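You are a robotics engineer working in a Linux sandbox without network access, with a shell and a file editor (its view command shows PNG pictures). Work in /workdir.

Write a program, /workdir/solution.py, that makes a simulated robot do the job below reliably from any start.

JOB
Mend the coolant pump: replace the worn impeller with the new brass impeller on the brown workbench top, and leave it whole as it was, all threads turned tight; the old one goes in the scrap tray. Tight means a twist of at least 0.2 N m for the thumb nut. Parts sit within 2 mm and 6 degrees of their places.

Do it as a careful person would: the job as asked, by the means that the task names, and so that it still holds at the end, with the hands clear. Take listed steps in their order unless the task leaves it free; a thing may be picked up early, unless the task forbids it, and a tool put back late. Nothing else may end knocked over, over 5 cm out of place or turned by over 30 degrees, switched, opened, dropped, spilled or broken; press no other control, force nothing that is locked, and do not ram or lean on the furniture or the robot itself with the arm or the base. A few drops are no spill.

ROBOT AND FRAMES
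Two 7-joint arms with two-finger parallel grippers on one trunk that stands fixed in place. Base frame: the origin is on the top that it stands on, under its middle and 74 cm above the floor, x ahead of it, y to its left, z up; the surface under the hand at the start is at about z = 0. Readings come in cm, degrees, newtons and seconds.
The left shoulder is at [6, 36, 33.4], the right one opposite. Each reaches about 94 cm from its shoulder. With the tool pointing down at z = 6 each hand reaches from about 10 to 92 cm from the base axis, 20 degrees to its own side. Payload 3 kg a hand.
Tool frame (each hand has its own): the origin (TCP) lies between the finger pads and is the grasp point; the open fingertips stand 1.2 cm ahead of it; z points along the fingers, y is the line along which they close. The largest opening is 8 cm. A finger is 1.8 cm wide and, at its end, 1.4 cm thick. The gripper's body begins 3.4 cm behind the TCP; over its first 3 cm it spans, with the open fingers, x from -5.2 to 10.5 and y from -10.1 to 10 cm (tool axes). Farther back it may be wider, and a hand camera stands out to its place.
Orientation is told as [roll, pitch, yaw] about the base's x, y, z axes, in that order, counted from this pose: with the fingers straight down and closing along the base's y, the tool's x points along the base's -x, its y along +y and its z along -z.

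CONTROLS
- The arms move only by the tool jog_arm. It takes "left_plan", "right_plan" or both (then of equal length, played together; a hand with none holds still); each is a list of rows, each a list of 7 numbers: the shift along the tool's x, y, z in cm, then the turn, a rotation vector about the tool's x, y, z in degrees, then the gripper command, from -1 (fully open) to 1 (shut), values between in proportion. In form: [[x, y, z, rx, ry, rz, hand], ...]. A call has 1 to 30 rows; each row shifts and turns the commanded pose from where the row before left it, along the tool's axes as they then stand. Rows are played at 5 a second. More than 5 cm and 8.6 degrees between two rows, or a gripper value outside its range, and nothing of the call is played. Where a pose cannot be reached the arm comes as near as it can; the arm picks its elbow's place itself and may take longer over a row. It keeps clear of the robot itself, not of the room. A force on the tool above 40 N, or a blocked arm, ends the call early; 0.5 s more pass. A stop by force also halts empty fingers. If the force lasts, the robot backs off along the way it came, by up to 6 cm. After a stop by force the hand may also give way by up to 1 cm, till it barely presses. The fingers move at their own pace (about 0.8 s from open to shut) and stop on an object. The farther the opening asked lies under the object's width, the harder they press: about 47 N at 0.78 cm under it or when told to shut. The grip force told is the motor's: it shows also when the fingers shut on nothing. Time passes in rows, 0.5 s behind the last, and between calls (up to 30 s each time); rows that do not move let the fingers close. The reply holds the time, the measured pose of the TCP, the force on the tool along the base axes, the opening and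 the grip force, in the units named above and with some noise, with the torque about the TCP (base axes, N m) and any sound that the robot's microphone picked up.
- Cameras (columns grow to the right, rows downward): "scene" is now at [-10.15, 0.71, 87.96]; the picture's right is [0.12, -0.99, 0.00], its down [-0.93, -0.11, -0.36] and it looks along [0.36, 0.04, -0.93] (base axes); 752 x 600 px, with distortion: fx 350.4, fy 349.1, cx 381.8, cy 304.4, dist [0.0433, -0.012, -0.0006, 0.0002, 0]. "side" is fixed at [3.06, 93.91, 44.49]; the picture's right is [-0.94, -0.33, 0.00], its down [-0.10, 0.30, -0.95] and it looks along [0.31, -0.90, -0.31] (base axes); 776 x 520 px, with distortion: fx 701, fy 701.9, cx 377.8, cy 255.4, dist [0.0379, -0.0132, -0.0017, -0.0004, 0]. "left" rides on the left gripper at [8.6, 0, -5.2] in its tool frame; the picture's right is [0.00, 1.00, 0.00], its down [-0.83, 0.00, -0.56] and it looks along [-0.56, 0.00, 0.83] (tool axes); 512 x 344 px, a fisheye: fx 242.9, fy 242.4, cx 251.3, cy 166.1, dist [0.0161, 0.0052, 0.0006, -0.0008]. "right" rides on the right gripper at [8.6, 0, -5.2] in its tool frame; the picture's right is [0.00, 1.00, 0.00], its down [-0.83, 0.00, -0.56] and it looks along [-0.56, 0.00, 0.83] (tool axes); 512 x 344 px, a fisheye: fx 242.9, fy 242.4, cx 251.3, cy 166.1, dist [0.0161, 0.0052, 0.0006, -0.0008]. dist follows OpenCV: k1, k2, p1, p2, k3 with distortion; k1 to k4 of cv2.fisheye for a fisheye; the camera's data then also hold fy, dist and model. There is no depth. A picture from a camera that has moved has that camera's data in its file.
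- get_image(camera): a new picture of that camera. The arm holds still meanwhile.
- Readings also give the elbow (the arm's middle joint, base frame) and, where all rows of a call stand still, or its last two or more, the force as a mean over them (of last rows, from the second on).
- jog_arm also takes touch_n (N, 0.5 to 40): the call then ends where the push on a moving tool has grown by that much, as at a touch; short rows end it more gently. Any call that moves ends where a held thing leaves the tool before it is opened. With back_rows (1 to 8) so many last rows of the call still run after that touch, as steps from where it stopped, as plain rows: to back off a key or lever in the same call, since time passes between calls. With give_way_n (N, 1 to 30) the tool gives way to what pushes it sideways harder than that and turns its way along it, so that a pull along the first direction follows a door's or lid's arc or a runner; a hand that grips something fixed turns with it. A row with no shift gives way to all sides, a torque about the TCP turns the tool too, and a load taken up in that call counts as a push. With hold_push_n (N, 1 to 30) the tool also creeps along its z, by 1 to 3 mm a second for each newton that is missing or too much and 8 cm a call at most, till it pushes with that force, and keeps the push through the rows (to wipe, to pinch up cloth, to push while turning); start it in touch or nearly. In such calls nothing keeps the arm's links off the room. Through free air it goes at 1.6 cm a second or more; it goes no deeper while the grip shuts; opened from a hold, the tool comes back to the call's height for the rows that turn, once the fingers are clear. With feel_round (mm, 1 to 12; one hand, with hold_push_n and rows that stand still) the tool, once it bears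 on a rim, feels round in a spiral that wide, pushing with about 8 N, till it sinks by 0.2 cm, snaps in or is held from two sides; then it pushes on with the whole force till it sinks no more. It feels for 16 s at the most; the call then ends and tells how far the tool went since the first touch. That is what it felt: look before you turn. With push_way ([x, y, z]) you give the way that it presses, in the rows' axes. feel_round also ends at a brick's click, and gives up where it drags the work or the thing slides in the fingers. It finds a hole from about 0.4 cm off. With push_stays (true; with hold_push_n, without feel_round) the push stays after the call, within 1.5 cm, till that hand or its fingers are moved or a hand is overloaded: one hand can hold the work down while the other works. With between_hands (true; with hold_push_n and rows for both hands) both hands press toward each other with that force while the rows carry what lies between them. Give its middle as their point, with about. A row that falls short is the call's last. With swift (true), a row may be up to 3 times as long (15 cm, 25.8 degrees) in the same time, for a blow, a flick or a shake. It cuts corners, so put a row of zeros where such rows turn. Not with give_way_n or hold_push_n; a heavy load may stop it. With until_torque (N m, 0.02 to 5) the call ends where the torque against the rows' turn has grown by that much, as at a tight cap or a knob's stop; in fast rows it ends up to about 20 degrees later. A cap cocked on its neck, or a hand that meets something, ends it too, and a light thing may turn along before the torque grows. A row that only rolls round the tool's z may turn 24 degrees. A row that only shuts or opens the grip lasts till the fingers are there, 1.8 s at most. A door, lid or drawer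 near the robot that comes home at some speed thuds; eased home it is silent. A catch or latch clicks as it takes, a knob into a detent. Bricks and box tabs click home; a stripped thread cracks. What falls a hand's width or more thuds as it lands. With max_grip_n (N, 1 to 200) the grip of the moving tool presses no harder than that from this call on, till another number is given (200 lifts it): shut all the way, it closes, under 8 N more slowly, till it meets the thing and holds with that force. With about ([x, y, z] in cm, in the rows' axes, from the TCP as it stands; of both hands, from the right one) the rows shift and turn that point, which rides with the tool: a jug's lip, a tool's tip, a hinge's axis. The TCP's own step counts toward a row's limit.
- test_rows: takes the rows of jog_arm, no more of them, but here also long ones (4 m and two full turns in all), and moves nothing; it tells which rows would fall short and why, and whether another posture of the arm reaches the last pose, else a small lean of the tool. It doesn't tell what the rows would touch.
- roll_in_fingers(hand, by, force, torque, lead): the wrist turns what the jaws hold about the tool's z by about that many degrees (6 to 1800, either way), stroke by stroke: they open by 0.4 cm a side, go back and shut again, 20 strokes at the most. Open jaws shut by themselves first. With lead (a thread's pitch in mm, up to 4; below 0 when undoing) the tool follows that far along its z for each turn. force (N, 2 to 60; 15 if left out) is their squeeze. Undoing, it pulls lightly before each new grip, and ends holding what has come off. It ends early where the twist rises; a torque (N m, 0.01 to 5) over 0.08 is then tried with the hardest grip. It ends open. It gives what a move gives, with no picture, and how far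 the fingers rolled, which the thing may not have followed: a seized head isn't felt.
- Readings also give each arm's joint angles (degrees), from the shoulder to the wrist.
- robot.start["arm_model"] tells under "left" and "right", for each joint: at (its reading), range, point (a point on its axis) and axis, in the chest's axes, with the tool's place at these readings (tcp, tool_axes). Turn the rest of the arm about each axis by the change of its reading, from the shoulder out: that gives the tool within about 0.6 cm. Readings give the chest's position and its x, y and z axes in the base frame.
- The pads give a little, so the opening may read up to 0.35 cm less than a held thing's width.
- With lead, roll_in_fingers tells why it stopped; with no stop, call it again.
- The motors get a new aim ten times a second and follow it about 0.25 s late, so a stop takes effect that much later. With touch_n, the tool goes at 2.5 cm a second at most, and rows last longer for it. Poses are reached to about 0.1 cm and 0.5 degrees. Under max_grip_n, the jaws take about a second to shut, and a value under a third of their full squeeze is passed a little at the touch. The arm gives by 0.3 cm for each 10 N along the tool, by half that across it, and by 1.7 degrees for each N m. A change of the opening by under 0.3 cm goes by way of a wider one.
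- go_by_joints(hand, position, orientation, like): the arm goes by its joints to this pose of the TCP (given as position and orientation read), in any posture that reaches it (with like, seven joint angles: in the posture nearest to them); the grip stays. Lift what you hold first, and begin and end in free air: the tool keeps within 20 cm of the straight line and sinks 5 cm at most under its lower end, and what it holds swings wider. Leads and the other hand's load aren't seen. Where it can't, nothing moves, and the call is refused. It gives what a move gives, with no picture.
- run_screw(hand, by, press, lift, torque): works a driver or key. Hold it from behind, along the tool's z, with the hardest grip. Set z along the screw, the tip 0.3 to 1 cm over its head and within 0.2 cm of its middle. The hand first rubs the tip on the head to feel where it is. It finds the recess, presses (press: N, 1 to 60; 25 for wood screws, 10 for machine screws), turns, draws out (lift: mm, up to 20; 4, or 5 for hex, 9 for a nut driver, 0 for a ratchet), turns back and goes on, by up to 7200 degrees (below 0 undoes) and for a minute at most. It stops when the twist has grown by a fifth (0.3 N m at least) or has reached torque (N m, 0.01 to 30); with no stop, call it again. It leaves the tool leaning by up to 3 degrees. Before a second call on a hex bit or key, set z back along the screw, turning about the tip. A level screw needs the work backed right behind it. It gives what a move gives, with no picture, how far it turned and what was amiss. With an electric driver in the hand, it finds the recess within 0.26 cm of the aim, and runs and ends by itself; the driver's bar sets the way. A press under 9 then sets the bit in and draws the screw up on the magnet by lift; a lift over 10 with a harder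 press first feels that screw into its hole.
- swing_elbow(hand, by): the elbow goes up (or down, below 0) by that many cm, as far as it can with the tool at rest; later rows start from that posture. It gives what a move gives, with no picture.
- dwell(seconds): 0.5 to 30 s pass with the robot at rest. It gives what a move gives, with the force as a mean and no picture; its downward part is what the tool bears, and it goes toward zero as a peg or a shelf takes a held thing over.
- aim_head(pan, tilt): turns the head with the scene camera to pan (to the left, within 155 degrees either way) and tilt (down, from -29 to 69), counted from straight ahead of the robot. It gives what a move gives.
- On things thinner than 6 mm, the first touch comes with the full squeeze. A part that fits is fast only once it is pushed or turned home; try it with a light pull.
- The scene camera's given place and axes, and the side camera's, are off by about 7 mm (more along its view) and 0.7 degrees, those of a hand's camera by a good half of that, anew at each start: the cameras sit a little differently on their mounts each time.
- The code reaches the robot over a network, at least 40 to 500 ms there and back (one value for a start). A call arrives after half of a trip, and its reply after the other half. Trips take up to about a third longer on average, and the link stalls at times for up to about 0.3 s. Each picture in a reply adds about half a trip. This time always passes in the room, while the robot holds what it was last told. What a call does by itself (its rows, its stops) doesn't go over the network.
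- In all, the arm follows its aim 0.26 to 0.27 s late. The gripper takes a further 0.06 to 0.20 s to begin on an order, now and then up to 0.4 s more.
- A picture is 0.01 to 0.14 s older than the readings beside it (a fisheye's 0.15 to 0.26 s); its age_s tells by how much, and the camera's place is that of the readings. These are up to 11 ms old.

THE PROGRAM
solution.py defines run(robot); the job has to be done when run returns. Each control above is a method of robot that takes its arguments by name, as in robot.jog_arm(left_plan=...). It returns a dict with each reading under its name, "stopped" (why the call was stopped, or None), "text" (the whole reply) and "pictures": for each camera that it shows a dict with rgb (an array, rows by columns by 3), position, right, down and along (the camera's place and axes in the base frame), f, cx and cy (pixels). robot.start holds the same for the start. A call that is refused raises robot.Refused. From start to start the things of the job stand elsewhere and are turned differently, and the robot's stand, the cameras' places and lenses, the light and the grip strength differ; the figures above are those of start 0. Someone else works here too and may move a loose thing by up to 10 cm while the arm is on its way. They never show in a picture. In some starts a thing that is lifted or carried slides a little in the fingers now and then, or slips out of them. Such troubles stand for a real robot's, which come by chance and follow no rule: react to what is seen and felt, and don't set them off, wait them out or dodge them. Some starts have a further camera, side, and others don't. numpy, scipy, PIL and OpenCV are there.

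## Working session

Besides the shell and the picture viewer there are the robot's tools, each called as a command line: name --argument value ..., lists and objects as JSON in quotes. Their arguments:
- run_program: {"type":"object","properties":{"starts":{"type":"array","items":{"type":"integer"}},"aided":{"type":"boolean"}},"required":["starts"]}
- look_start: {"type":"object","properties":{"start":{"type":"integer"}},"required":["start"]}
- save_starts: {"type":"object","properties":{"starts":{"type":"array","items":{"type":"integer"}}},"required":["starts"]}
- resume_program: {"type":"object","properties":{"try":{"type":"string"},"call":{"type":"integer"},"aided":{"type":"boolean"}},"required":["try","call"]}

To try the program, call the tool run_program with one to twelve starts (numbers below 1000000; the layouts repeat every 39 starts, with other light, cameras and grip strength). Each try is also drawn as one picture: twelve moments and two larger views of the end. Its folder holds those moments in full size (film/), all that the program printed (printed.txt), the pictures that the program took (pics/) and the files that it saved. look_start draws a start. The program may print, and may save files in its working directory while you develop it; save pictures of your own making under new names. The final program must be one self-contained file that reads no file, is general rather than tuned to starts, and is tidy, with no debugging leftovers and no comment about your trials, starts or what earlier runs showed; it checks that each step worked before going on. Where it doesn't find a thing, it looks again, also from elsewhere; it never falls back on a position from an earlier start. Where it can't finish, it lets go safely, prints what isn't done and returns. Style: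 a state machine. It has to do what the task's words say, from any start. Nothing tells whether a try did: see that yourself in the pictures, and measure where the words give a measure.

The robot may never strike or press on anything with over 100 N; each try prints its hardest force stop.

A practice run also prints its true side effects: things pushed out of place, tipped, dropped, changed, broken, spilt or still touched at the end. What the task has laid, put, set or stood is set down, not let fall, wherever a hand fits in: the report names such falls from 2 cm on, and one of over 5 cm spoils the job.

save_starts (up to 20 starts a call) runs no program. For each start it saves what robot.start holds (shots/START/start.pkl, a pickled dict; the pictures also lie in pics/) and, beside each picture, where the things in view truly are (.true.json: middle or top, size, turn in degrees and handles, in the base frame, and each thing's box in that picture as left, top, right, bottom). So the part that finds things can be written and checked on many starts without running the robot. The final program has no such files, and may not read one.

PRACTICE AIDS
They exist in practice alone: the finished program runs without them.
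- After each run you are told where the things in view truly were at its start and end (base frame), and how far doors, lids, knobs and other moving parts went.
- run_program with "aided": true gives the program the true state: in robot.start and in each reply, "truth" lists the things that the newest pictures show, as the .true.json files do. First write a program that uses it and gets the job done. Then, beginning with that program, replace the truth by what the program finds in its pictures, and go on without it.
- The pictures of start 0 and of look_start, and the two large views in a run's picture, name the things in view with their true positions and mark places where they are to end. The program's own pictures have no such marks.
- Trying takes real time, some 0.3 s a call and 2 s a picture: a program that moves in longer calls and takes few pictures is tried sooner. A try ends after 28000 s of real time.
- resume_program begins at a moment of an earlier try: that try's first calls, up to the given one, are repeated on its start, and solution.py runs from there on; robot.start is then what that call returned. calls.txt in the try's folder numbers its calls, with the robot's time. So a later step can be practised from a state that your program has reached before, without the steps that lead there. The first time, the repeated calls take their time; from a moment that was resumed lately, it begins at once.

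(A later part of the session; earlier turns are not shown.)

View /workdir/my/a.png

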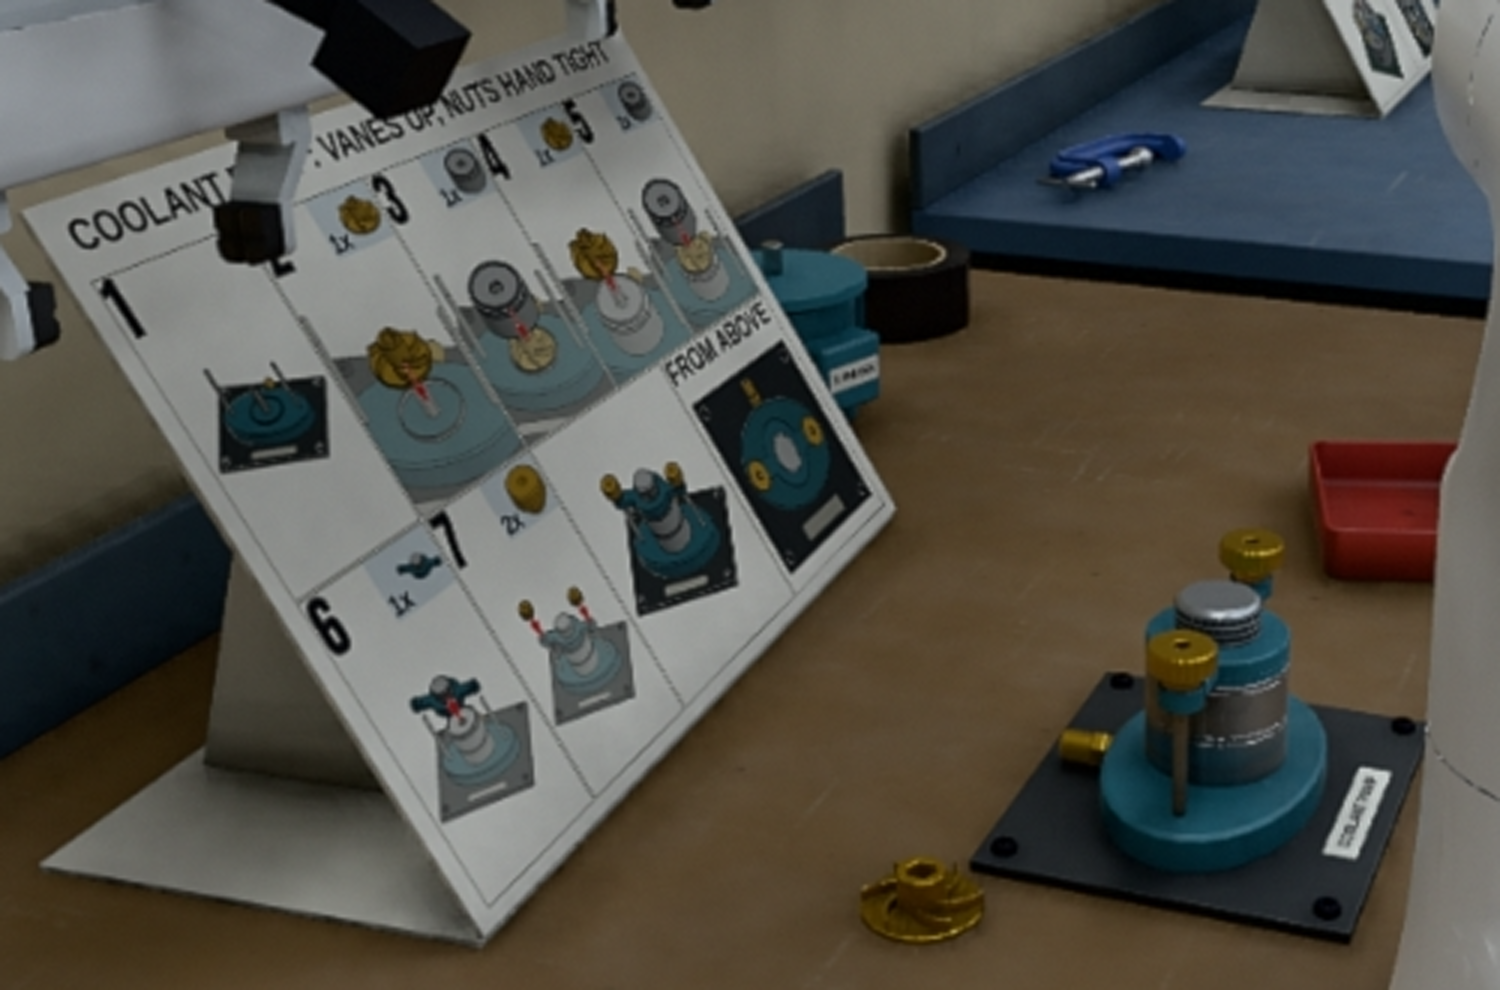

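View /workdir/my/b.png

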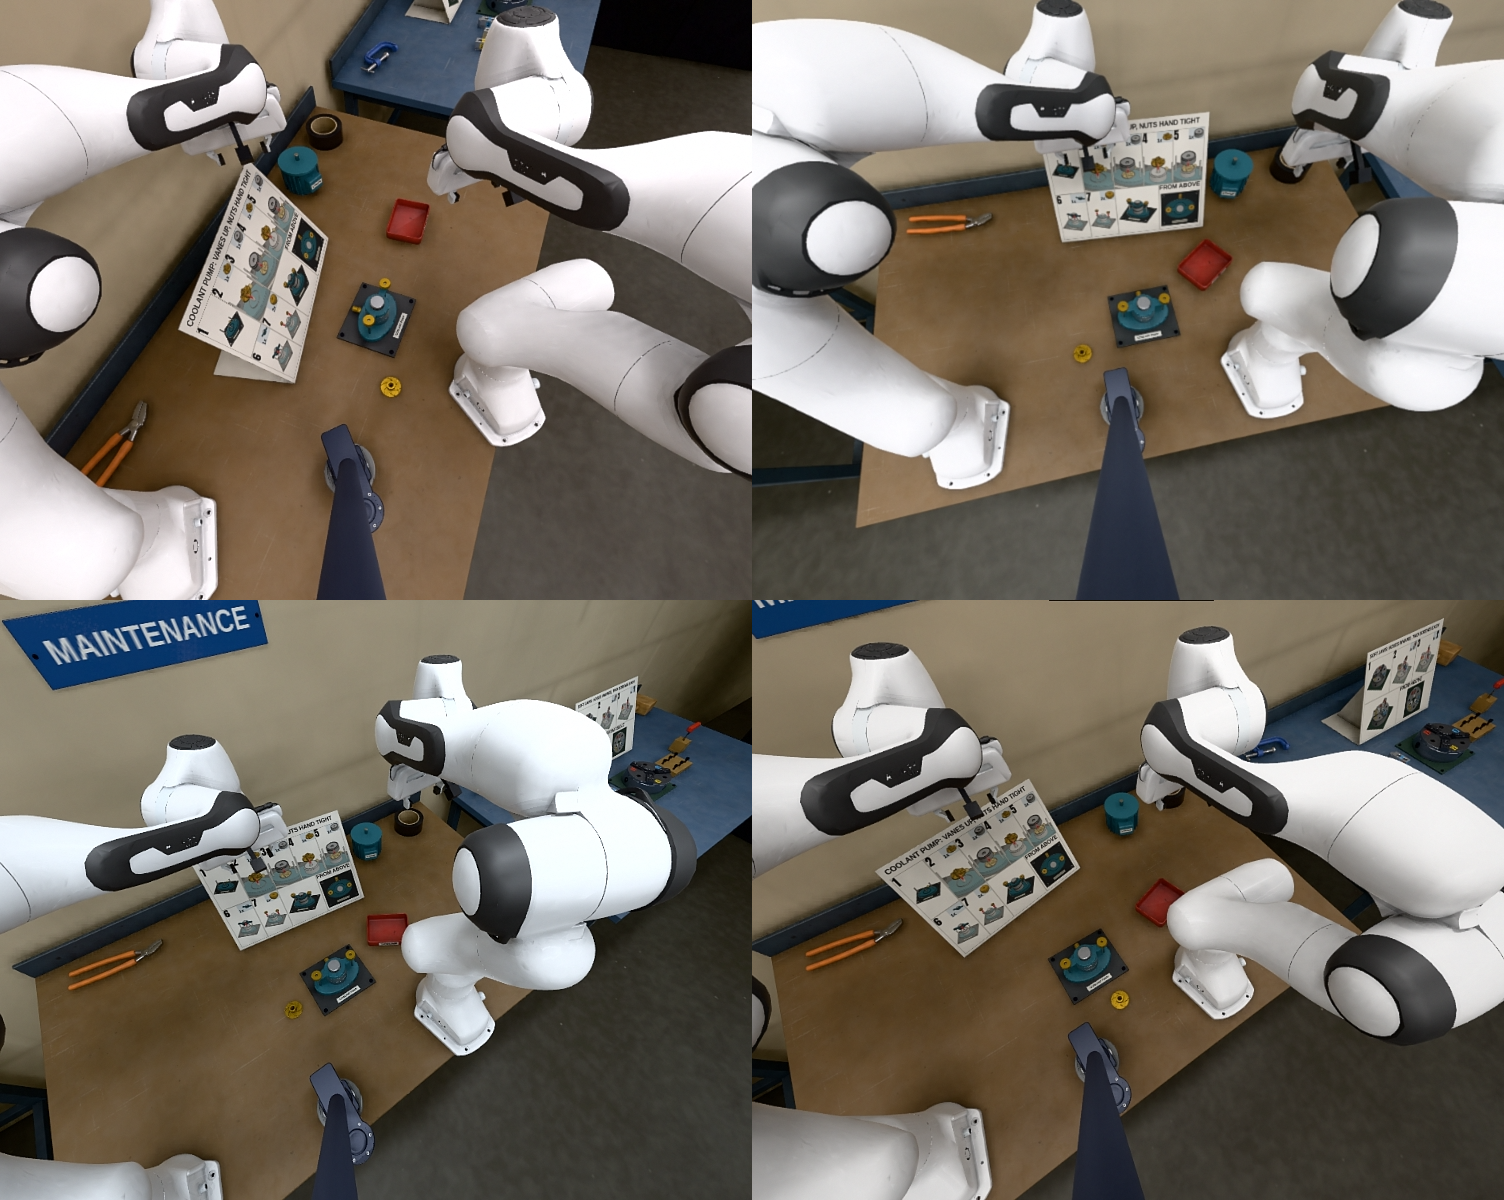

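```bash
cd /workdir; mkdir -p dev; cat > dev/kin.py <<'EOF'
import numpy as np, pickle
from scipy.spatial.transform import Rotation as Rot
from scipy.optimize import least_squares
R0=np.diag([-1.,1,-1])
class Kin:
    def __init__(s,start,hand):
        m=start['arm_model'][hand]
        s.at=np.array(m['at']); s.rng=np.array(m['range'])
        s.pt=np.array(m['point'])+[0,0,33.4]; s.ax=np.array(m['axis']); s.ax/=np.linalg.norm(s.ax,axis=1)[:,None]
        s.tcp=np.array(m['tcp'])+[0,0,33.4]; s.R=np.array(m['tool_axes']).T
    def fk(s,q):
        R=np.eye(3); t=np.zeros(3); pts=[]
        for i in range(7):
            pts.append(R@s.pt[i]+t)
            Ri=Rot.from_rotvec(s.ax[i]*np.radians(q[i]-s.at[i])).as_matrix()
            t=t+R@(s.pt[i]-Ri@s.pt[i]); R=R@Ri
        return R@s.tcp+t,R@s.R,np.array(pts)
    def ik(s,p,R,q0,w=0.002):
        def f(q):
            a,b,_=s.fk(q)
            return np.r_[a-p,30*Rot.from_matrix(b@R.T).as_rotvec(),w*(q-q0)]
        r=least_squares(f,np.clip(q0,s.rng[:,0]+1,s.rng[:,1]-1),bounds=(s.rng[:,0],s.rng[:,1]))
        return r.x,np.linalg.norm(r.fun[:6])
if __name__=='__main__':
    np.set_printoptions(precision=1,suppress=True)
    st=pickle.load(open('shots/0/start.pkl','rb'))
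    k=Kin(st,'right')
    for z in (1,8,15,22):
      for r in (14,16,18,20,22,25,30,70,75,80,83):
        q,e=k.ik(np.array([6+r,-36,z]),R0,np.array([0,0,0,130,0,50,0.]))
        print(z,r,q,round(e,2))
EOF
python3 dev/kin.py
```

```text
1 14 [ 69.1  22.1 -33.7 174.  135.7  17.4 -99.7] 0.01
1 16 [ 73.1  23.6 -38.1 172.7 128.6  18.4 -92.6] 0.01
1 18 [-47.4  37.6  56.9 174.   68.9 -33.  -60.3] 2.22
1 20 [-46.4  36.8  55.4 174.   64.6 -33.  -56.9] 0.9
1 22 [-40.6  31.7  50.6 174.   59.1 -28.3 -50.4] 0.01
1 25 [ 40.1  20.9 -18.2 161.9 106.4   6.7 -83.6] 0.01
1 30 [ -0.   18.3  -0.  168.8  -0.   -7.1   0. ] 0.0
1 70 [-0. 53.  0. 87.  0. 40. -0.] 0.0
1 75 [-0.  62.4  0.  68.7  0.  48.9 -0. ] 0.0
1 80 [-0.  84.3  0.  27.5 -0.  68.   0. ] 0.18
1 83 [-0.  84.8  0.1 26.8 -0.1 65.8  0. ] 2.69
8 14 [ 137.2   -0.9 -164.   174.  -146.1   -5.7  119. ] 2.23
8 16 [  83.4   10.4 -104.4  174.  -130.3  -13.2  109.8] 0.02
8 18 [ 136.9   -2.  -164.   174.  -126.7   -2.8   99.6] 2.48
8 20 [ 137.    -3.1 -164.   174.  -111.5   -1.4   84.5] 2.56
8 22 [ 62.2 -49.2 -96.9 174.  -89.9  49.8  53.2] 2.36
8 25 [ 61.5 -37.1 -90.6 174.  -82.7  37.4  51.6] 0.02
8 30 [ -0.   -2.3  -0.  173.2  -0.    9.1  -0. ] 0.0
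8 70 [-0.  44.9  0.  89.9  0.  45.1 -0. ] 0.0
8 75 [-0.  54.4  0.  72.4  0.  53.2 -0. ] 0.0
8 80 [-0.  71.   0.  41.6 -0.  67.4  0. ] 0.01
8 83 [-0.  79.3  0.1 26.8 -0.1 71.8  0. ] 2.01
15 14 [ 57.  -99.  -78.5 174.  -71.6 107.2  52.9] 9.11
15 16 [ 56.8 -99.  -80.1 174.  -74.4 105.8  52.3] 7.56
15 18 [ 56.7 -99.  -81.5 174.  -77.2 104.5  51.8] 6.01
15 20 [ 56.6 -99.  -82.8 174.  -79.9 103.1  51.3] 4.45
15 22 [ 56.5 -99.  -84.  174.  -82.4 101.8  50.9] 2.88
15 25 [ 56.4 -99.  -85.7 174.  -86.2  99.8  50.4] 0.51
15 30 [ -0.  -21.7  -0.  173.9  -0.   27.8   0. ] 0.0
15 70 [-0.  38.2  0.  90.4  0.  51.5 -0. ] 0.0
15 75 [-0.  48.1  0.  72.9  0.  59.  -0. ] 0.0
15 80 [-0.  64.7  0.  43.  -0.  72.4  0. ] 0.01
15 83 [-0.  73.8  0.  26.8 -0.  77.3  0. ] 1.89
22 14 [ 54.5 -99.  -52.3 174.  -48.5 108.   50.9] 6.58
22 16 [ 55.1 -99.  -55.8 174.  -52.8 106.6  51. ] 5.24
22 18 [ 55.5 -99.  -58.8 174.  -56.7 105.2  51. ] 3.87
22 20 [ 55.8 -99.  -61.4 174.  -60.4 103.8  50.8] 2.47
22 22 [ 56.  -99.  -63.8 174.  -63.9 102.5  50.7] 1.05
22 25 [ 44.9 -72.5 -55.6 174.  -54.2  76.   39.8] 0.02
22 30 [ -0.  -36.1  -0.  170.7  -0.   45.4  -0. ] 0.0
22 70 [-0.  32.8  0.  88.3  0.  58.9  0. ] 0.0
22 75 [-0.  43.5  0.  70.3  0.  66.2  0. ] 0.0
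22 80 [-0.  63.8  0.  34.4 -0.  81.8  0. ] 0.02
22 83 [-0.  68.4  0.1 26.8 -0.1 82.2  0. ] 2.31
```

```bash
cd /workdir; cat > dev/lib.py <<'EOF'
import numpy as np, pickle, time, os
from scipy.spatial.transform import Rotation as Rot
np.set_printoptions(precision=2,suppress=True,linewidth=200)
R0=np.diag([-1.,1,-1])
def ori(roll=0,pitch=0,yaw=0): return Rot.from_euler('xyz',[roll,pitch,yaw],degrees=True).as_matrix()@R0
def gapcmd(g): return float(np.clip(1-g/4,-1,1))
class Arm:
    def __init__(s,robot,hand,grip=-1):
        s.robot=robot; s.hand=hand; s.r=robot.start; s.grip=grip; s.n=0
    @property
    def p(s): return np.array(s.r[s.hand+'_position'])
    @property
    def R(s): return ori(*s.r[s.hand+'_orientation'])
    def g(s,k): return s.r[s.hand+'_'+k]
    def show(s,tag=''):
        print(tag,'t',s.r['t'],'p',s.p,'o',s.g('orientation'),'F',s.g('ft_force'),'T',s.g('wrist_torque'),'gap',s.g('finger_gap'),s.g('finger_force'),'q',s.g('joint angles'),'stop',s.r['stopped'])
    def rows(s,p,R,step=3,rstep=8,grip=None):
        p0,Ra=s.p,s.R
        rv=Rot.from_matrix(Ra.T@R).as_rotvec()
        n=int(max(1,np.ceil(np.linalg.norm(p-p0)/step),np.ceil(np.degrees(np.linalg.norm(rv))/rstep)))
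        out=[]
        for i in range(n):
            Ri=Ra@Rot.from_rotvec(rv*i/n).as_matrix()
            out.append([*(Ri.T@(p-p0)/n),*np.degrees(rv/n),s.grip])
        return [[float(v) for v in r] for r in out]
    def jog(s,rows,**kw):
        s.r=s.robot.jog_arm(**{s.hand+'_plan':rows},**kw); return s.r
    def move(s,p,yaw=None,R=None,step=3,tag='move',**kw):
        p=np.array(p,float)
        if R is None: R=ori(0,0,yaw) if yaw is not None else s.R
        rows=s.rows(p,R,step)
        for i in range(0,len(rows),30):
            s.jog(rows[i:i+30],**kw)
            if s.r['stopped']: break
        s.show(f'{tag} -> {p}')
    def setgap(s,g,**kw):
        s.grip=gapcmd(g); s.jog([[0,0,0,0,0,0,s.grip]],**kw); s.show('grip %.1f'%g)
    def look(s,name,cam=None):
        r=s.robot.get_image(camera=cam or s.hand)
        d=dict(r); pickle.dump(d,open(name+'.pkl','wb'))
        return r
    def call(s,fn,**kw):
        s.r=getattr(s.robot,fn)(**kw); print(fn,kw,'\n',s.r['text']); return s.r
EOF
cat > solution.py <<'EOF'
import sys; sys.path.insert(0,'/workdir/dev')
from lib import *
def run(robot):
    print(os.getcwd())
    a=Arm(robot,'left')
    P=np.array([27.5,-15,0])
    t=time.time()
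    a.move([40,-8,33],0); print(a.r['text']); print(a.r.keys(), a.r['pictures'].keys())
    r=a.look('leaf0'); print(r['text']); print(r.keys())
    a.move([40,-15,22],R=ori(0,-25,0)); a.look('leaf1')
    for yaw in (0,-45,-90,-135,-180):
        a.move(P+[0,0,15],yaw); a.move(P+[0,0,15],yaw); a.look('p%d'%-yaw)
    a.move([26.5,-0.6,15],-90)
    a.move([26.5,-0.6,5],-90); a.look('imp0')
    a.move([26.5,-0.6,5],0); a.look('imp1')
    a.setgap(3); a.look('imp2')
    a.setgap(0); a.look('imp3')
    print(time.time()-t)
EOF
```

```text
(no output)
```

run_program --starts '[5]' --aided true

```text
start 5: the program ran to its end; ended at 32 s after 28 calls; force stops 0; side effects: pu nut is still touched; picture: runs/003_start5/film.png
truly, at the start (base frame, cm): brass impeller middle [26.5, -0.6, 0.9], turned -44.0 degrees; stage chamber middle [27.5, -15.0, 3.5], turned -90.0 degrees; stage chamber middle [27.5, -15.0, 5.6], turned -90.0 degrees; suction cover middle [27.5, -15.0, 7.9], turned -90.0 degrees; thumb nut middle [27.5, -9.8, 8.7], turned -90.0 degrees; thumb nut middle [27.5, -20.2, 8.7], turned -90.0 degrees; scrap top [31.7, -35.8, 0.4], turned -122.0 degrees; pump leaflet middle [59.1, -17.3, 13.3], turned -96.0 degrees; electric motor middle [64.5, -49.8, 5.6], turned -110.0 degrees; scrap tray middle [31.7, -35.8, 1.5], turned -122.0 degrees
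truly, at the end (base frame, cm): brass impeller middle [26.5, -0.6, 0.9], turned -44.0 degrees; stage chamber middle [27.5, -15.0, 3.5], turned -90.0 degrees; stage chamber middle [27.5, -15.0, 5.6], turned -90.0 degrees; suction cover middle [27.5, -15.0, 7.9], turned -90.0 degrees; thumb nut middle [27.5, -9.8, 8.7], turned -90.0 degrees; thumb nut middle [27.5, -20.2, 8.7], turned -90.0 degrees; scrap top [31.7, -35.8, 0.4], turned -122.0 degrees; scrap tray middle [31.7, -35.8, 1.5], turned -122.0 degrees; pump leaflet middle [59.1, -17.3, 13.3], turned -96.0 degrees; electric motor middle [64.5, -49.8, 5.6], turned -110.0 degrees
2, -21.9, 38.9, 82.4] stop None
move -> [ 27.5 -15.   15. ] t 9.1 p [ 27.61 -14.99  14.91] o [0.0, 0.1, -45.1] F [-0.3, 0.6, -0.6] T [-0.01, -0.02, 0.0] gap 7.96 0.0 q [18.7, 25.1, 48.5, 125.2, -28.6, 41.3, 41.5] stop None
move -> [ 27.5 -15.   15. ] t 10.1 p [ 27.49 -15.01  15.03] o [0.0, 0.1, -44.9] F [-0.3, -0.9, 0.2] T [0.02, -0.04, -0.01] gap 7.96 0.1 q [18.7, 24.9, 48.6, 125.3, -28.4, 41.4, 41.8] stop None
move -> [ 27.5 -15.   15. ] t 12.5 p [ 27.51 -15.04  14.93] o [-0.1, -0.3, -90.2] F [-0.2, -0.3, -0.1] T [0.0, 0.02, 0.01] gap 7.96 0.0 q [11.2, 29.6, 56.4, 124.7, -36.2, 43.6, 1.5] stop None
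move -> [ 27.5 -15.   15. ] t 13.5 p [ 27.58 -14.97  15.04] o [0.2, 0.1, -89.7] F [0.1, 1.5, -0.3] T [-0.03, 0.0, -0.02] gap 7.96 0.0 q [11.5, 29.3, 56.2, 124.6, -36.2, 44.1, 1.9] stop None
move -> [ 27.5 -15.   15. ] t 15.8 p [ 27.42 -14.99  14.95] o [-0.1, 0.1, -135.3] F [-0.8, 0.2, 0.0] T [-0.01, 0.01, 0.05] gap 7.96 0.1 q [5.3, 35.6, 63.4, 123.7, -44.5, 48.2, -38.4] stop None
move -> [ 27.5 -15.   15. ] t 16.8 p [ 27.4  -15.    15.07] o [-0.1, 0.1, -135.1] F [0.6, -0.4, 0.3] T [0.04, -0.01, -0.01] gap 7.96 0.0 q [5.2, 35.5, 63.5, 123.7, -44.3, 48.3, -38.3] stop None
move -> [ 27.5 -15.   15. ] t 19.1 p [ 27.6  -14.83  14.91] o [0.3, -0.1, -179.9] F [-0.2, 0.4, 0.3] T [-0.01, 0.02, 0.04] gap 7.96 0.1 q [0.3, 42.3, 69.2, 123.2, -52.2, 52.4, -78.8] stop None
move -> [ 27.5 -15.   15. ] t 20.1 p [ 27.46 -15.    15.  ] o [-0.1, 0.2, -179.7] F [-0.5, -0.7, 0.2] T [-0.01, -0.01, -0.02] gap 7.96 0.0 q [1.0, 42.2, 69.0, 122.8, -52.0, 53.0, -78.4] stop None
move -> [26.5 -0.6 15. ] t 23.5 p [26.55 -0.63 15.03] o [-0.1, -0.4, -90.0] F [-0.6, 1.2, -0.3] T [-0.01, 0.05, 0.0] gap 7.96 0.1 q [-37.4, 14.8, 93.7, 151.5, -28.0, 32.2, -9.4] stop None
move -> [26.5 -0.6  5. ] t 25.1 p [26.68 -0.51  4.83] o [-0.1, 0.5, -90.1] F [-0.6, -0.6, 0.3] T [-0.02, -0.03, 0.0] gap 7.96 0.0 q [6.9, 25.9, 44.0, 146.8, -52.4, 22.9, 8.0] stop None
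move -> [26.5 -0.6  5. ] t 28.5 p [25.22 -0.83  5.1 ] o [-0.2, -1.4, -4.5] F [-26.3, 2.3, 0.3] T [-0.23, -1.1, -2.36] gap 7.96 0.1 q [29.2, 18.6, 26.1, 150.3, -37.9, 14.8, 86.4] stop None
grip 3.0 t 30.2 p [25.26 -0.82  5.09] o [-0.2, -1.5, -4.7] F [-26.0, 0.9, -0.1] T [-0.02, -1.05, -2.29] gap 2.96 0.2 q [29.3, 18.6, 26.0, 150.2, -38.0, 14.8, 86.2] stop None
grip 0.0 t 31.9 p [25.31 -0.8   5.09] o [-0.1, -1.2, -5.1] F [-25.8, -0.8, 0.4] T [-0.04, -1.09, -2.32] gap 0.0 33.7 q [28.6, 18.7, 26.6, 150.2, -37.4, 15.1, 85.2] stop None
24.3709716796875
```

```bash
cd /workdir; ls runs/003_start5 runs/003_start5/pics; head -60 runs/003_start5/printed.txt; cat runs/003_start5/calls.txt | head -20
```

```text
runs/003_start5:
calls.txt
film
film.png
imp0.pkl
imp1.pkl
imp2.pkl
imp3.pkl
leaf0.pkl
leaf1.pkl
p0.pkl
p135.pkl
p180.pkl
p45.pkl
p90.pkl
pics
printed.txt
solution.py

runs/003_start5/pics:
000_left.json
000_left.png
000_right.json
000_right.png
000_scene.json
000_scene.png
000_side.json
000_side.png
002_left.json
002_left.png
004_left.json
004_left.png
008_left.json
008_left.png
011_left.json
011_left.png
015_left.json
015_left.png
018_left.json
018_left.png
022_left.json
022_left.png
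026_left.json
026_left.png
028_left.json
028_left.png
031_left.json
031_left.png
033_left.json
033_left.png
/workdir/runs/003_start5
move -> [40. -8. 33.] t 1.5 p [40.14 -8.   32.96] o [-0.1, -0.2, 0.0] F [0.3, 0.1, 0.2] T [-0.01, -0.01, 0.03] gap 7.96 0.0 q [17.5, 2.0, 35.1, 117.0, -1.4, 61.2, 53.2] stop None
t: 1.5
left_position: [40.14, -8.0, 32.96]
left_orientation: [-0.1, -0.2, 0.0]
left_ft_force: [0.3, 0.1, 0.2]
left_wrist_torque: [-0.01, -0.01, 0.03]
left_finger_gap: 7.96
left_finger_force: 0.0
left_joint angles: [17.5, 2.0, 35.1, 117.0, -1.4, 61.2, 53.2]
left_elbow: [12.05, 28.93, 64.68]
right_position: [40.85, -52.61, 38.53]
right_orientation: [0.0, 0.0, 0.0]
right_ft_force: [0.1, 0.5, 0.7]
right_wrist_torque: [0.01, 0.01, 0.02]
right_finger_gap: 8.0
right_finger_force: 0.1
right_joint angles: [-24.6, -30.8, -0.8, 141.0, -0.4, 69.8, -25.1]
right_elbow: [-2.26, -32.56, 64.86]
left joints allow a turn about the tool's z of: [260.0, -60.0]
chest position: [0.02, -0.01, 33.41]
chest axes: [[1.0, 0.0, 0.0], [0.0, 1.0, 0.0], [0.0, 0.0, 1.0]]
head pan, tilt: [-35.7, 54.9]
dict_keys(['stopped', 'text', 't', 'left_position', 'left_orientation', 'left_ft_force', 'left_wrist_torque', 'left_finger_gap', 'left_finger_force', 'left_joint angles', 'left_elbow', 'right_position', 'right_orientation', 'right_ft_force', 'right_wrist_torque', 'right_finger_gap', 'right_finger_force', 'right_joint angles', 'right_elbow', "left joints allow a turn about the tool's z of", 'chest position', 'chest axes', 'head pan, tilt', 'truth', 'pictures']) dict_keys([])
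taken
dict_keys(['stopped', 'text', 'taken', 'truth', 'pictures'])
move -> [ 40. -15.  22.] t 3.7 p [ 39.79 -15.05  21.96] o [0.2, -25.0, -0.1] F [0.3, -0.6, 0.6] T [0.01, 0.04, 0.01] gap 7.96 0.0 q [31.2, 17.0, 30.0, 119.2, -47.1, 42.6, 93.8] stop None
move -> [ 27.5 -15.   15. ] t 5.8 p [ 27.48 -15.09  15.22] o [0.1, 0.2, 0.1] F [0.5, -0.2, 0.0] T [0.02, -0.01, 0.0] gap 7.96 0.0 q [26.9, 21.4, 40.2, 125.6, -21.3, 39.9, 81.9] stop None
move -> [ 27.5 -15.   15. ] t 6.8 p [ 27.43 -14.97  14.97] o [-0.2, -0.2, 0.0] F [0.6, 0.6, -0.1] T [-0.04, -0.01, 0.01] gap 7.96 0.1 q [27.1, 21.3, 39.9, 126.2, -21.9, 38.9, 82.4] stop None
move -> [ 27.5 -15.   15. ] t 9.1 p [ 27.61 -14.99  14.91] o [0.0, 0.1, -45.1] F [-0.3, 0.6, -0.6] T [-0.01, -0.02, 0.0] gap 7.96 0.0 q [18.7, 25.1, 48.5, 125.2, -28.6, 41.3, 41.5] stop None
move -> [ 27.5 -15.   15. ] t 10.1 p [ 27.49 -15.01  15.03] o [0.0, 0.1, -44.9] F [-0.3, -0.9, 0.2] T [0.02, -0.04, -0.01] gap 7.96 0.1 q [18.7, 24.9, 48.6, 125.3, -28.4, 41.4, 41.8] stop None
move -> [ 27.5 -15.   15. ] t 12.5 p [ 27.51 -15.04  14.93] o [-0.1, -0.3, -90.2] F [-0.2, -0.3, -0.1] T [0.0, 0.02, 0.01] gap 7.96 0.0 q [11.2, 29.6, 56.4, 124.7, -36.2, 43.6, 1.5] stop None
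move -> [ 27.5 -15.   15. ] t 13.5 p [ 27.58 -14.97  15.04] o [0.2, 0.1, -89.7] F [0.1, 1.5, -0.3] T [-0.03, 0.0, -0.02] gap 7.96 0.0 q [11.5, 29.3, 56.2, 124.6, -36.2, 44.1, 1.9] stop None
move -> [ 27.5 -15.   15. ] t 15.8 p [ 27.42 -14.99  14.95] o [-0.1, 0.1, -135.3] F [-0.8, 0.2, 0.0] T [-0.01, 0.01, 0.05] gap 7.96 0.1 q [5.3, 35.6, 63.4, 123.7, -44.5, 48.2, -38.4] stop None
move -> [ 27.5 -15.   15. ] t 16.8 p [ 27.4  -15.    15.07] o [-0.1, 0.1, -135.1] F [0.6, -0.4, 0.3] T [0.04, -0.01, -0.01] gap 7.96 0.0 q [5.2, 35.5, 63.5, 123.7, -44.3, 48.3, -38.3] stop None
move -> [ 27.5 -15.   15. ] t 19.1 p [ 27.6  -14.83  14.91] o [0.3, -0.1, -179.9] F [-0.2, 0.4, 0.3] T [-0.01, 0.02, 0.04] gap 7.96 0.1 q [0.3, 42.3, 69.2, 123.2, -52.2, 52.4, -78.8] stop None
move -> [ 27.5 -15.   15. ] t 20.1 p [ 27.46 -15.    15.  ] o [-0.1, 0.2, -179.7] F [-0.5, -0.7, 0.2] T [-0.01, -0.01, -0.02] gap 7.96 0.0 q [1.0, 42.2, 69.0, 122.8, -52.0, 53.0, -78.4] stop None
move -> [26.5 -0.6 15. ] t 23.5 p [26.55 -0.63 15.03] o [-0.1, -0.4, -90.0] F [-0.6, 1.2, -0.3] T [-0.01, 0.05, 0.0] gap 7.96 0.1 q [-37.4, 14.8, 93.7, 151.5, -28.0, 32.2, -9.4] stop None
move -> [26.5 -0.6  5. ] t 25.1 p [26.68 -0.51  4.83] o [-0.1, 0.5, -90.1] F [-0.6, -0.6, 0.3] T [-0.02, -0.03, 0.0] gap 7.96 0.0 q [6.9, 25.9, 44.0, 146.8, -52.4, 22.9, 8.0] stop None
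move -> [26.5 -0.6  5. ] t 28.5 p [25.22 -0.83  5.1 ] o [-0.2, -1.4, -4.5] F [-26.3, 2.3, 0.3] T [-0.23, -1.1, -2.36] gap 7.96 0.1 q [29.2, 18.6, 26.1, 150.3, -37.9, 14.8, 86.4] stop None
grip 3.0 t 30.2 p [25.26 -0.82  5.09] o [-0.2, -1.5, -4.7] F [-26.0, 0.9, -0.1] T [-0.02, -1.05, -2.29] gap 2.96 0.2 q [29.3, 18.6, 26.0, 150.2, -38.0, 14.8, 86.2] stop None
grip 0.0 t 31.9 p [25.31 -0.8   5.09] o [-0.1, -1.2, -5.1] F [-25.8, -0.8, 0.4] T [-0.04, -1.09, -2.32] gap 0.0 33.7 q [28.6, 18.7, 26.6, 150.2, -37.4, 15.1, 85.2] stop None
24.3709716796875
1 1.5 s jog_arm
2 1.8 s get_image
3 3.7 s jog_arm
4 3.9 s get_image
5 5.8 s jog_arm
6 6.8 s jog_arm
7 7.0 s get_image
8 9.1 s jog_arm
9 10.1 s jog_arm
10 10.3 s get_image
11 12.5 s jog_arm
12 13.5 s jog_arm
13 13.8 s get_image
14 15.8 s jog_arm
15 16.8 s jog_arm
16 17.1 s get_image
17 19.1 s jog_arm
18 20.1 s jog_arm
19 20.3 s get_image
20 23.5 s jog_arm
```

View /workdir/runs/003_start5/film.png

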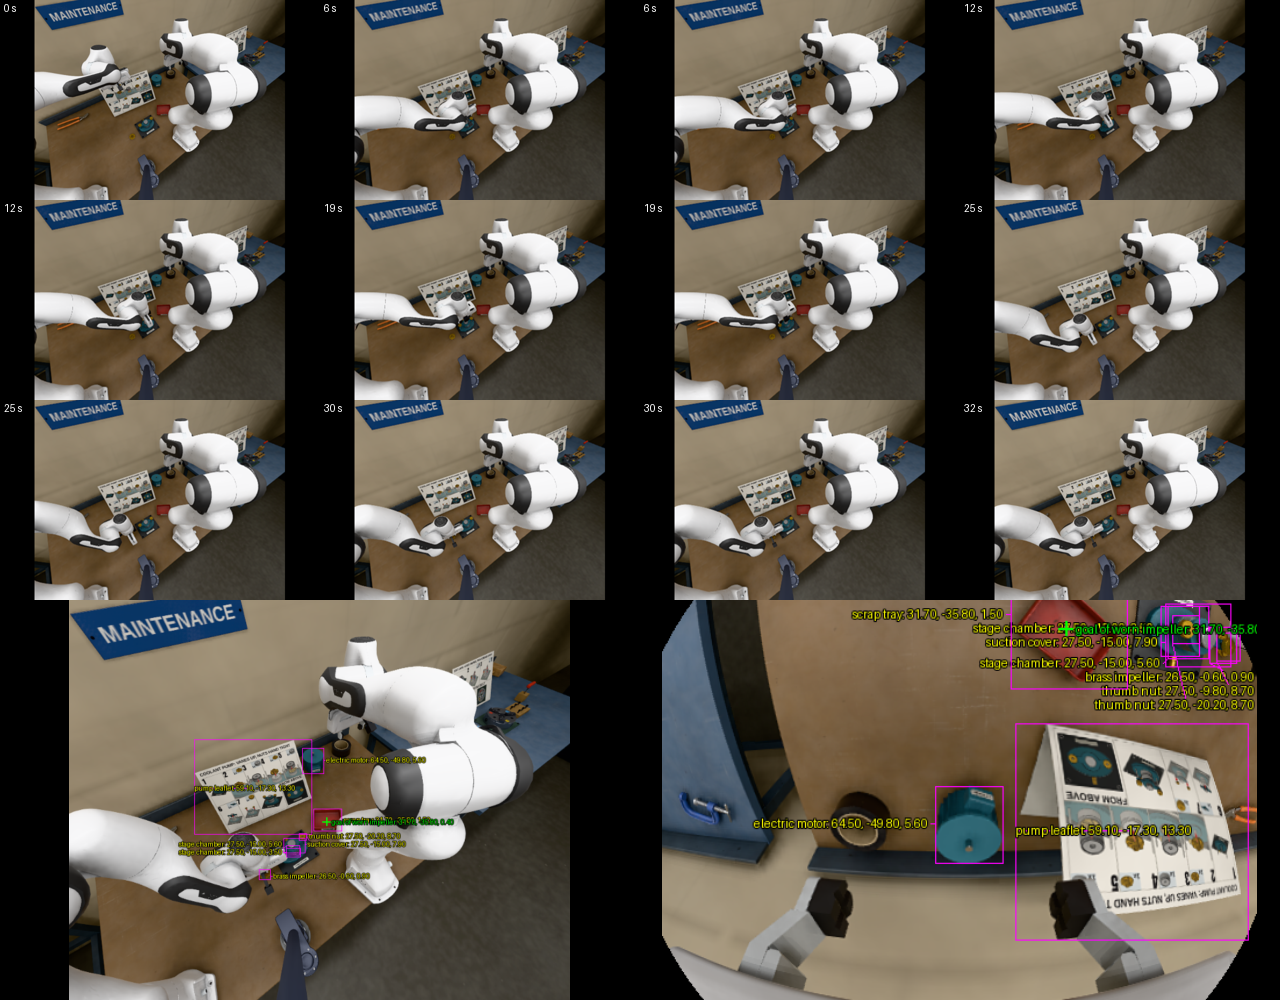

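```bash
cd /workdir; cat > dev/mont.py <<'EOF'
import sys,pickle,cv2,numpy as np
def load(f):
    if f.endswith('.pkl'):
        d=pickle.load(open(f,'rb')); p=list(d['pictures'].values())[0]; return p['rgb'][:,:,::-1].copy()
    return cv2.imread(f)
def mont(ims,cols):
    h=max(i.shape[0] for i in ims); w=max(i.shape[1] for i in ims)
    rows=(len(ims)+cols-1)//cols; M=np.zeros((rows*h,cols*w,3),np.uint8)
    for k,i in enumerate(ims): M[k//cols*h:k//cols*h+i.shape[0],k%cols*w:k%cols*w+i.shape[1]]=i if i.ndim==3 else i[...,None]
    return M
if __name__=='__main__':
    out,cols,sc=sys.argv[1],int(sys.argv[2]),float(sys.argv[3]); fs=sys.argv[4:]; crop=None
    if ',' in fs[0]: crop=[int(v) for v in fs[0].split(',')]; fs=fs[1:]
    ims=[]
    for f in fs:
        i=load(f)
        if crop: i=i[crop[1]:crop[3],crop[0]:crop[2]]
        i=cv2.resize(i,None,fx=sc,fy=sc,interpolation=cv2.INTER_CUBIC)
        cv2.putText(i,f.split('/')[-1],(4,14),0,0.5,(0,255,0),1); ims.append(i)
    cv2.imwrite(out,mont(ims,cols))
EOF
R=runs/003_start5; python3 dev/mont.py my/a.png 2 1.5 $R/leaf1.pkl $R/p0.pkl $R/p45.pkl $R/p90.pkl $R/imp0.pkl $R/imp3.pkl
```

```text
(no output)
```

View /workdir/my/a.png

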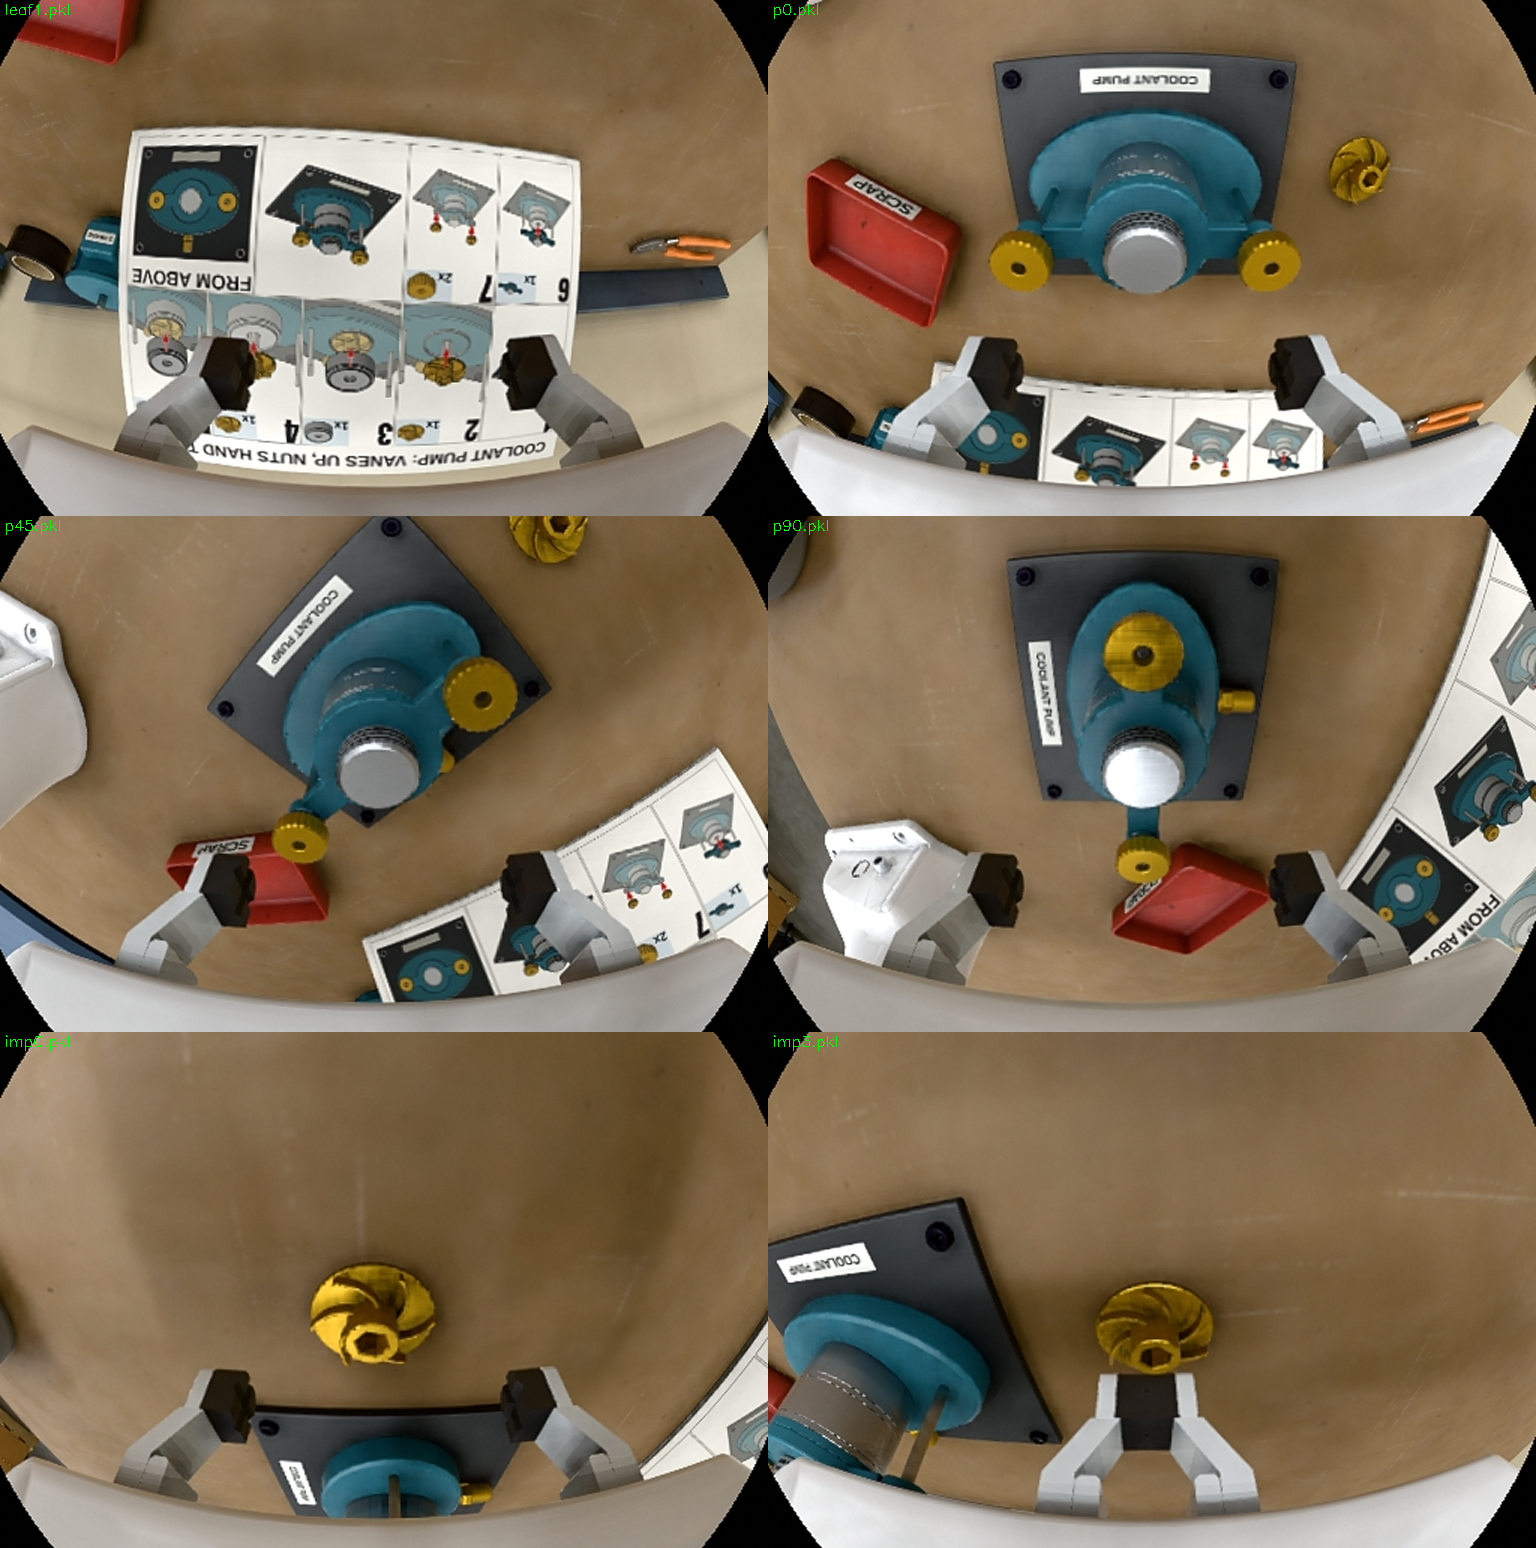

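```bash
cd /workdir; cat > solution.py <<'EOF'
import sys; sys.path.insert(0,'/workdir/dev')
from lib import *
def run(robot):
    a=Arm(robot,'left')
    P=np.array([27.5,-15,0])
    a.move([27.5,-9.8,16],-90)
    for i in range(3):
        a.jog([[0,0,0,0,0,0,-1]]); a.show('zero')
    for i in range(4):
        a.jog([[0.05,0,0,0,0,0,-1]]); a.show('x+.05')
    for i in range(4):
        a.jog([[0,0.05,0,0,0,0,-1]]); a.show('y+.05')
    for i in range(3):
        a.jog([[0,0,0,0.2,0,0,-1]]); a.show('rx+.2')
    a.call('dwell',seconds=1)
    for i in range(3): a.move([27.5,-9.8,12],-90)
    a.setgap(3.6)
    a.move([27.5,-9.8,9.4],-90,touch_n=5)
    a.move([27.5,-9.8,9.4],-90,touch_n=5)
    a.look('n0')
    t=time.time()
    a.call('roll_in_fingers',hand='left',by=-360,force=30,lead=-1.0)
    print(time.time()-t)
    a.look('n1')
    a.call('roll_in_fingers',hand='left',by=-1800,force=15,lead=-1.0)
    print(time.time()-t)
    a.look('n2'); a.look('n2s','side')
EOF
```

```text
(no output)
```

run_program --starts '[5]' --aided true

```text
start 5: the program ran to its end; ended at 132 s after 28 calls; force stops 0; side effects: none; picture: runs/004_start5/film.png
truly, at the start (base frame, cm): brass impeller middle [26.5, -0.6, 0.9], turned -44.0 degrees; stage chamber middle [27.5, -15.0, 3.5], turned -90.0 degrees; stage chamber middle [27.5, -15.0, 5.6], turned -90.0 degrees; suction cover middle [27.5, -15.0, 7.9], turned -90.0 degrees; thumb nut middle [27.5, -9.8, 8.7], turned -90.0 degrees; thumb nut middle [27.5, -20.2, 8.7], turned -90.0 degrees; scrap top [31.7, -35.8, 0.4], turned -122.0 degrees; pump leaflet middle [59.1, -17.3, 13.3], turned -96.0 degrees; electric motor middle [64.5, -49.8, 5.6], turned -110.0 degrees; scrap tray middle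 [31.7, -35.8, 1.5], turned -122.0 degrees
truly, at the end (base frame, cm): brass impeller middle [26.5, -0.6, 0.9], turned -44.0 degrees; stage chamber middle [27.5, -15.0, 3.5], turned -90.0 degrees; stage chamber middle [27.5, -15.0, 5.7], turned -90.0 degrees; suction cover middle [27.5, -15.0, 7.9], turned -89.0 degrees; thumb nut middle [27.5, -9.8, 9.0], turned 70.0 degrees; thumb nut middle [27.5, -20.2, 8.7], turned -90.0 degrees; scrap top [31.7, -35.8, 0.4], turned -122.0 degrees; scrap tray middle [31.7, -35.8, 1.5], turned -122.0 degrees; pump leaflet middle [59.1, -17.3, 13.3], turned -96.0 degrees; electric motor middle [64.5, -49.8, 5.6], turned -110.0 degrees
.4] F [0.2, 0.3, -0.4] T [0.01, -0.01, -0.03] gap 7.96 0.1 q [21.6, 19.0, 41.2, 135.7, -24.3, 31.9, -8.3] stop None
grip 3.6 t 22.5 p [27.48 -9.79 12.05] o [0.2, -0.2, -90.4] F [0.3, -0.6, 0.6] T [0.02, -0.01, -0.04] gap 3.61 0.1 q [21.6, 19.0, 41.2, 135.7, -24.2, 31.9, -8.3] stop None
move -> [27.5 -9.8  9.4] t 24.3 p [27.47 -9.77  9.28] o [0.1, 0.3, -90.1] F [-0.3, 0.6, -0.4] T [-0.01, -0.01, -0.03] gap 3.61 0.1 q [24.8, 23.2, 37.1, 134.7, -29.1, 29.9, -4.6] stop None
move -> [27.5 -9.8  9.4] t 25.2 p [27.59 -9.84  9.39] o [-0.2, -0.1, -89.6] F [-0.2, 0.0, 0.6] T [0.01, -0.01, 0.0] gap 3.61 0.0 q [24.4, 23.2, 37.4, 134.7, -28.5, 29.6, -4.8] stop None
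roll_in_fingers {'hand': 'left', 'by': -360, 'force': 30, 'lead': -1.0} 
 t: 63.0
left_position: [27.5, -9.8, 9.5]
left_orientation: [0.2, 0.0, -89.9]
left_ft_force: [0.7, 0.6, -0.5]
left_mean force: [0.03, -0.14, 0.06]
left_wrist_torque: [0.0, -0.02, 0.0]
left_finger_gap: 4.16
left_finger_force: 0.0
left_joint angles: [63.7, 17.6, 1.1, 136.2, -1.1, 26.0, -24.2]
left_elbow: [13.53, 20.31, 60.98]
right_position: [40.85, -52.61, 38.53]
right_orientation: [0.0, 0.0, 0.0]
right_ft_force: [0.2, 0.2, 0.1]
right_mean force: [-0.1, 0.08, -0.19]
right_wrist_torque: [-0.02, -0.02, 0.01]
right_finger_gap: 8.0
right_finger_force: 0.1
right_joint angles: [-24.5, -30.8, -0.8, 141.0, -0.4, 69.8, -25.1]
right_elbow: [-2.26, -32.56, 64.86]
chest position: [0.02, -0.01, 33.41]
chest axes: [[1.0, 0.0, 0.0], [0.0, 1.0, 0.0], [0.0, 0.0, 1.0]]
head pan, tilt: [-35.7, 54.9]
fingers rolled: -360.0
strokes: 4
46.28132724761963
roll_in_fingers {'hand': 'left', 'by': -1800, 'force': 15, 'lead': -1.0} 
 t: 131.6
left_position: [27.53, -9.78, 9.74]
left_orientation: [0.2, -0.5, 71.1]
left_ft_force: [0.2, -0.3, 0.4]
left_mean force: [0.03, 0.29, 0.01]
left_wrist_torque: [0.0, 0.0, -0.02]
left_finger_gap: 4.14
left_finger_force: 0.1
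left_joint angles: [101.5, 21.4, -34.2, 135.0, 24.1, 29.8, 118.9]
left_elbow: [7.11, 17.56, 60.29]
right_position: [40.85, -52.61, 38.53]
right_orientation: [0.0, 0.0, 0.0]
right_ft_force: [0.2, -0.6, 0.1]
right_mean force: [0.12, 0.15, 0.04]
right_wrist_torque: [0.03, -0.02, -0.03]
right_finger_gap: 8.0
right_finger_force: 0.0
right_joint angles: [-24.5, -30.8, -0.8, 141.0, -0.4, 69.8, -25.1]
right_elbow: [-2.26, -32.56, 64.86]
chest position: [0.02, -0.01, 33.41]
chest axes: [[1.0, 0.0, 0.0], [0.0, 1.0, 0.0], [0.0, 0.0, 1.0]]
head pan, tilt: [-35.7, 54.9]
fingers rolled: -880.0
strokes: 6
112.27694869041443
```

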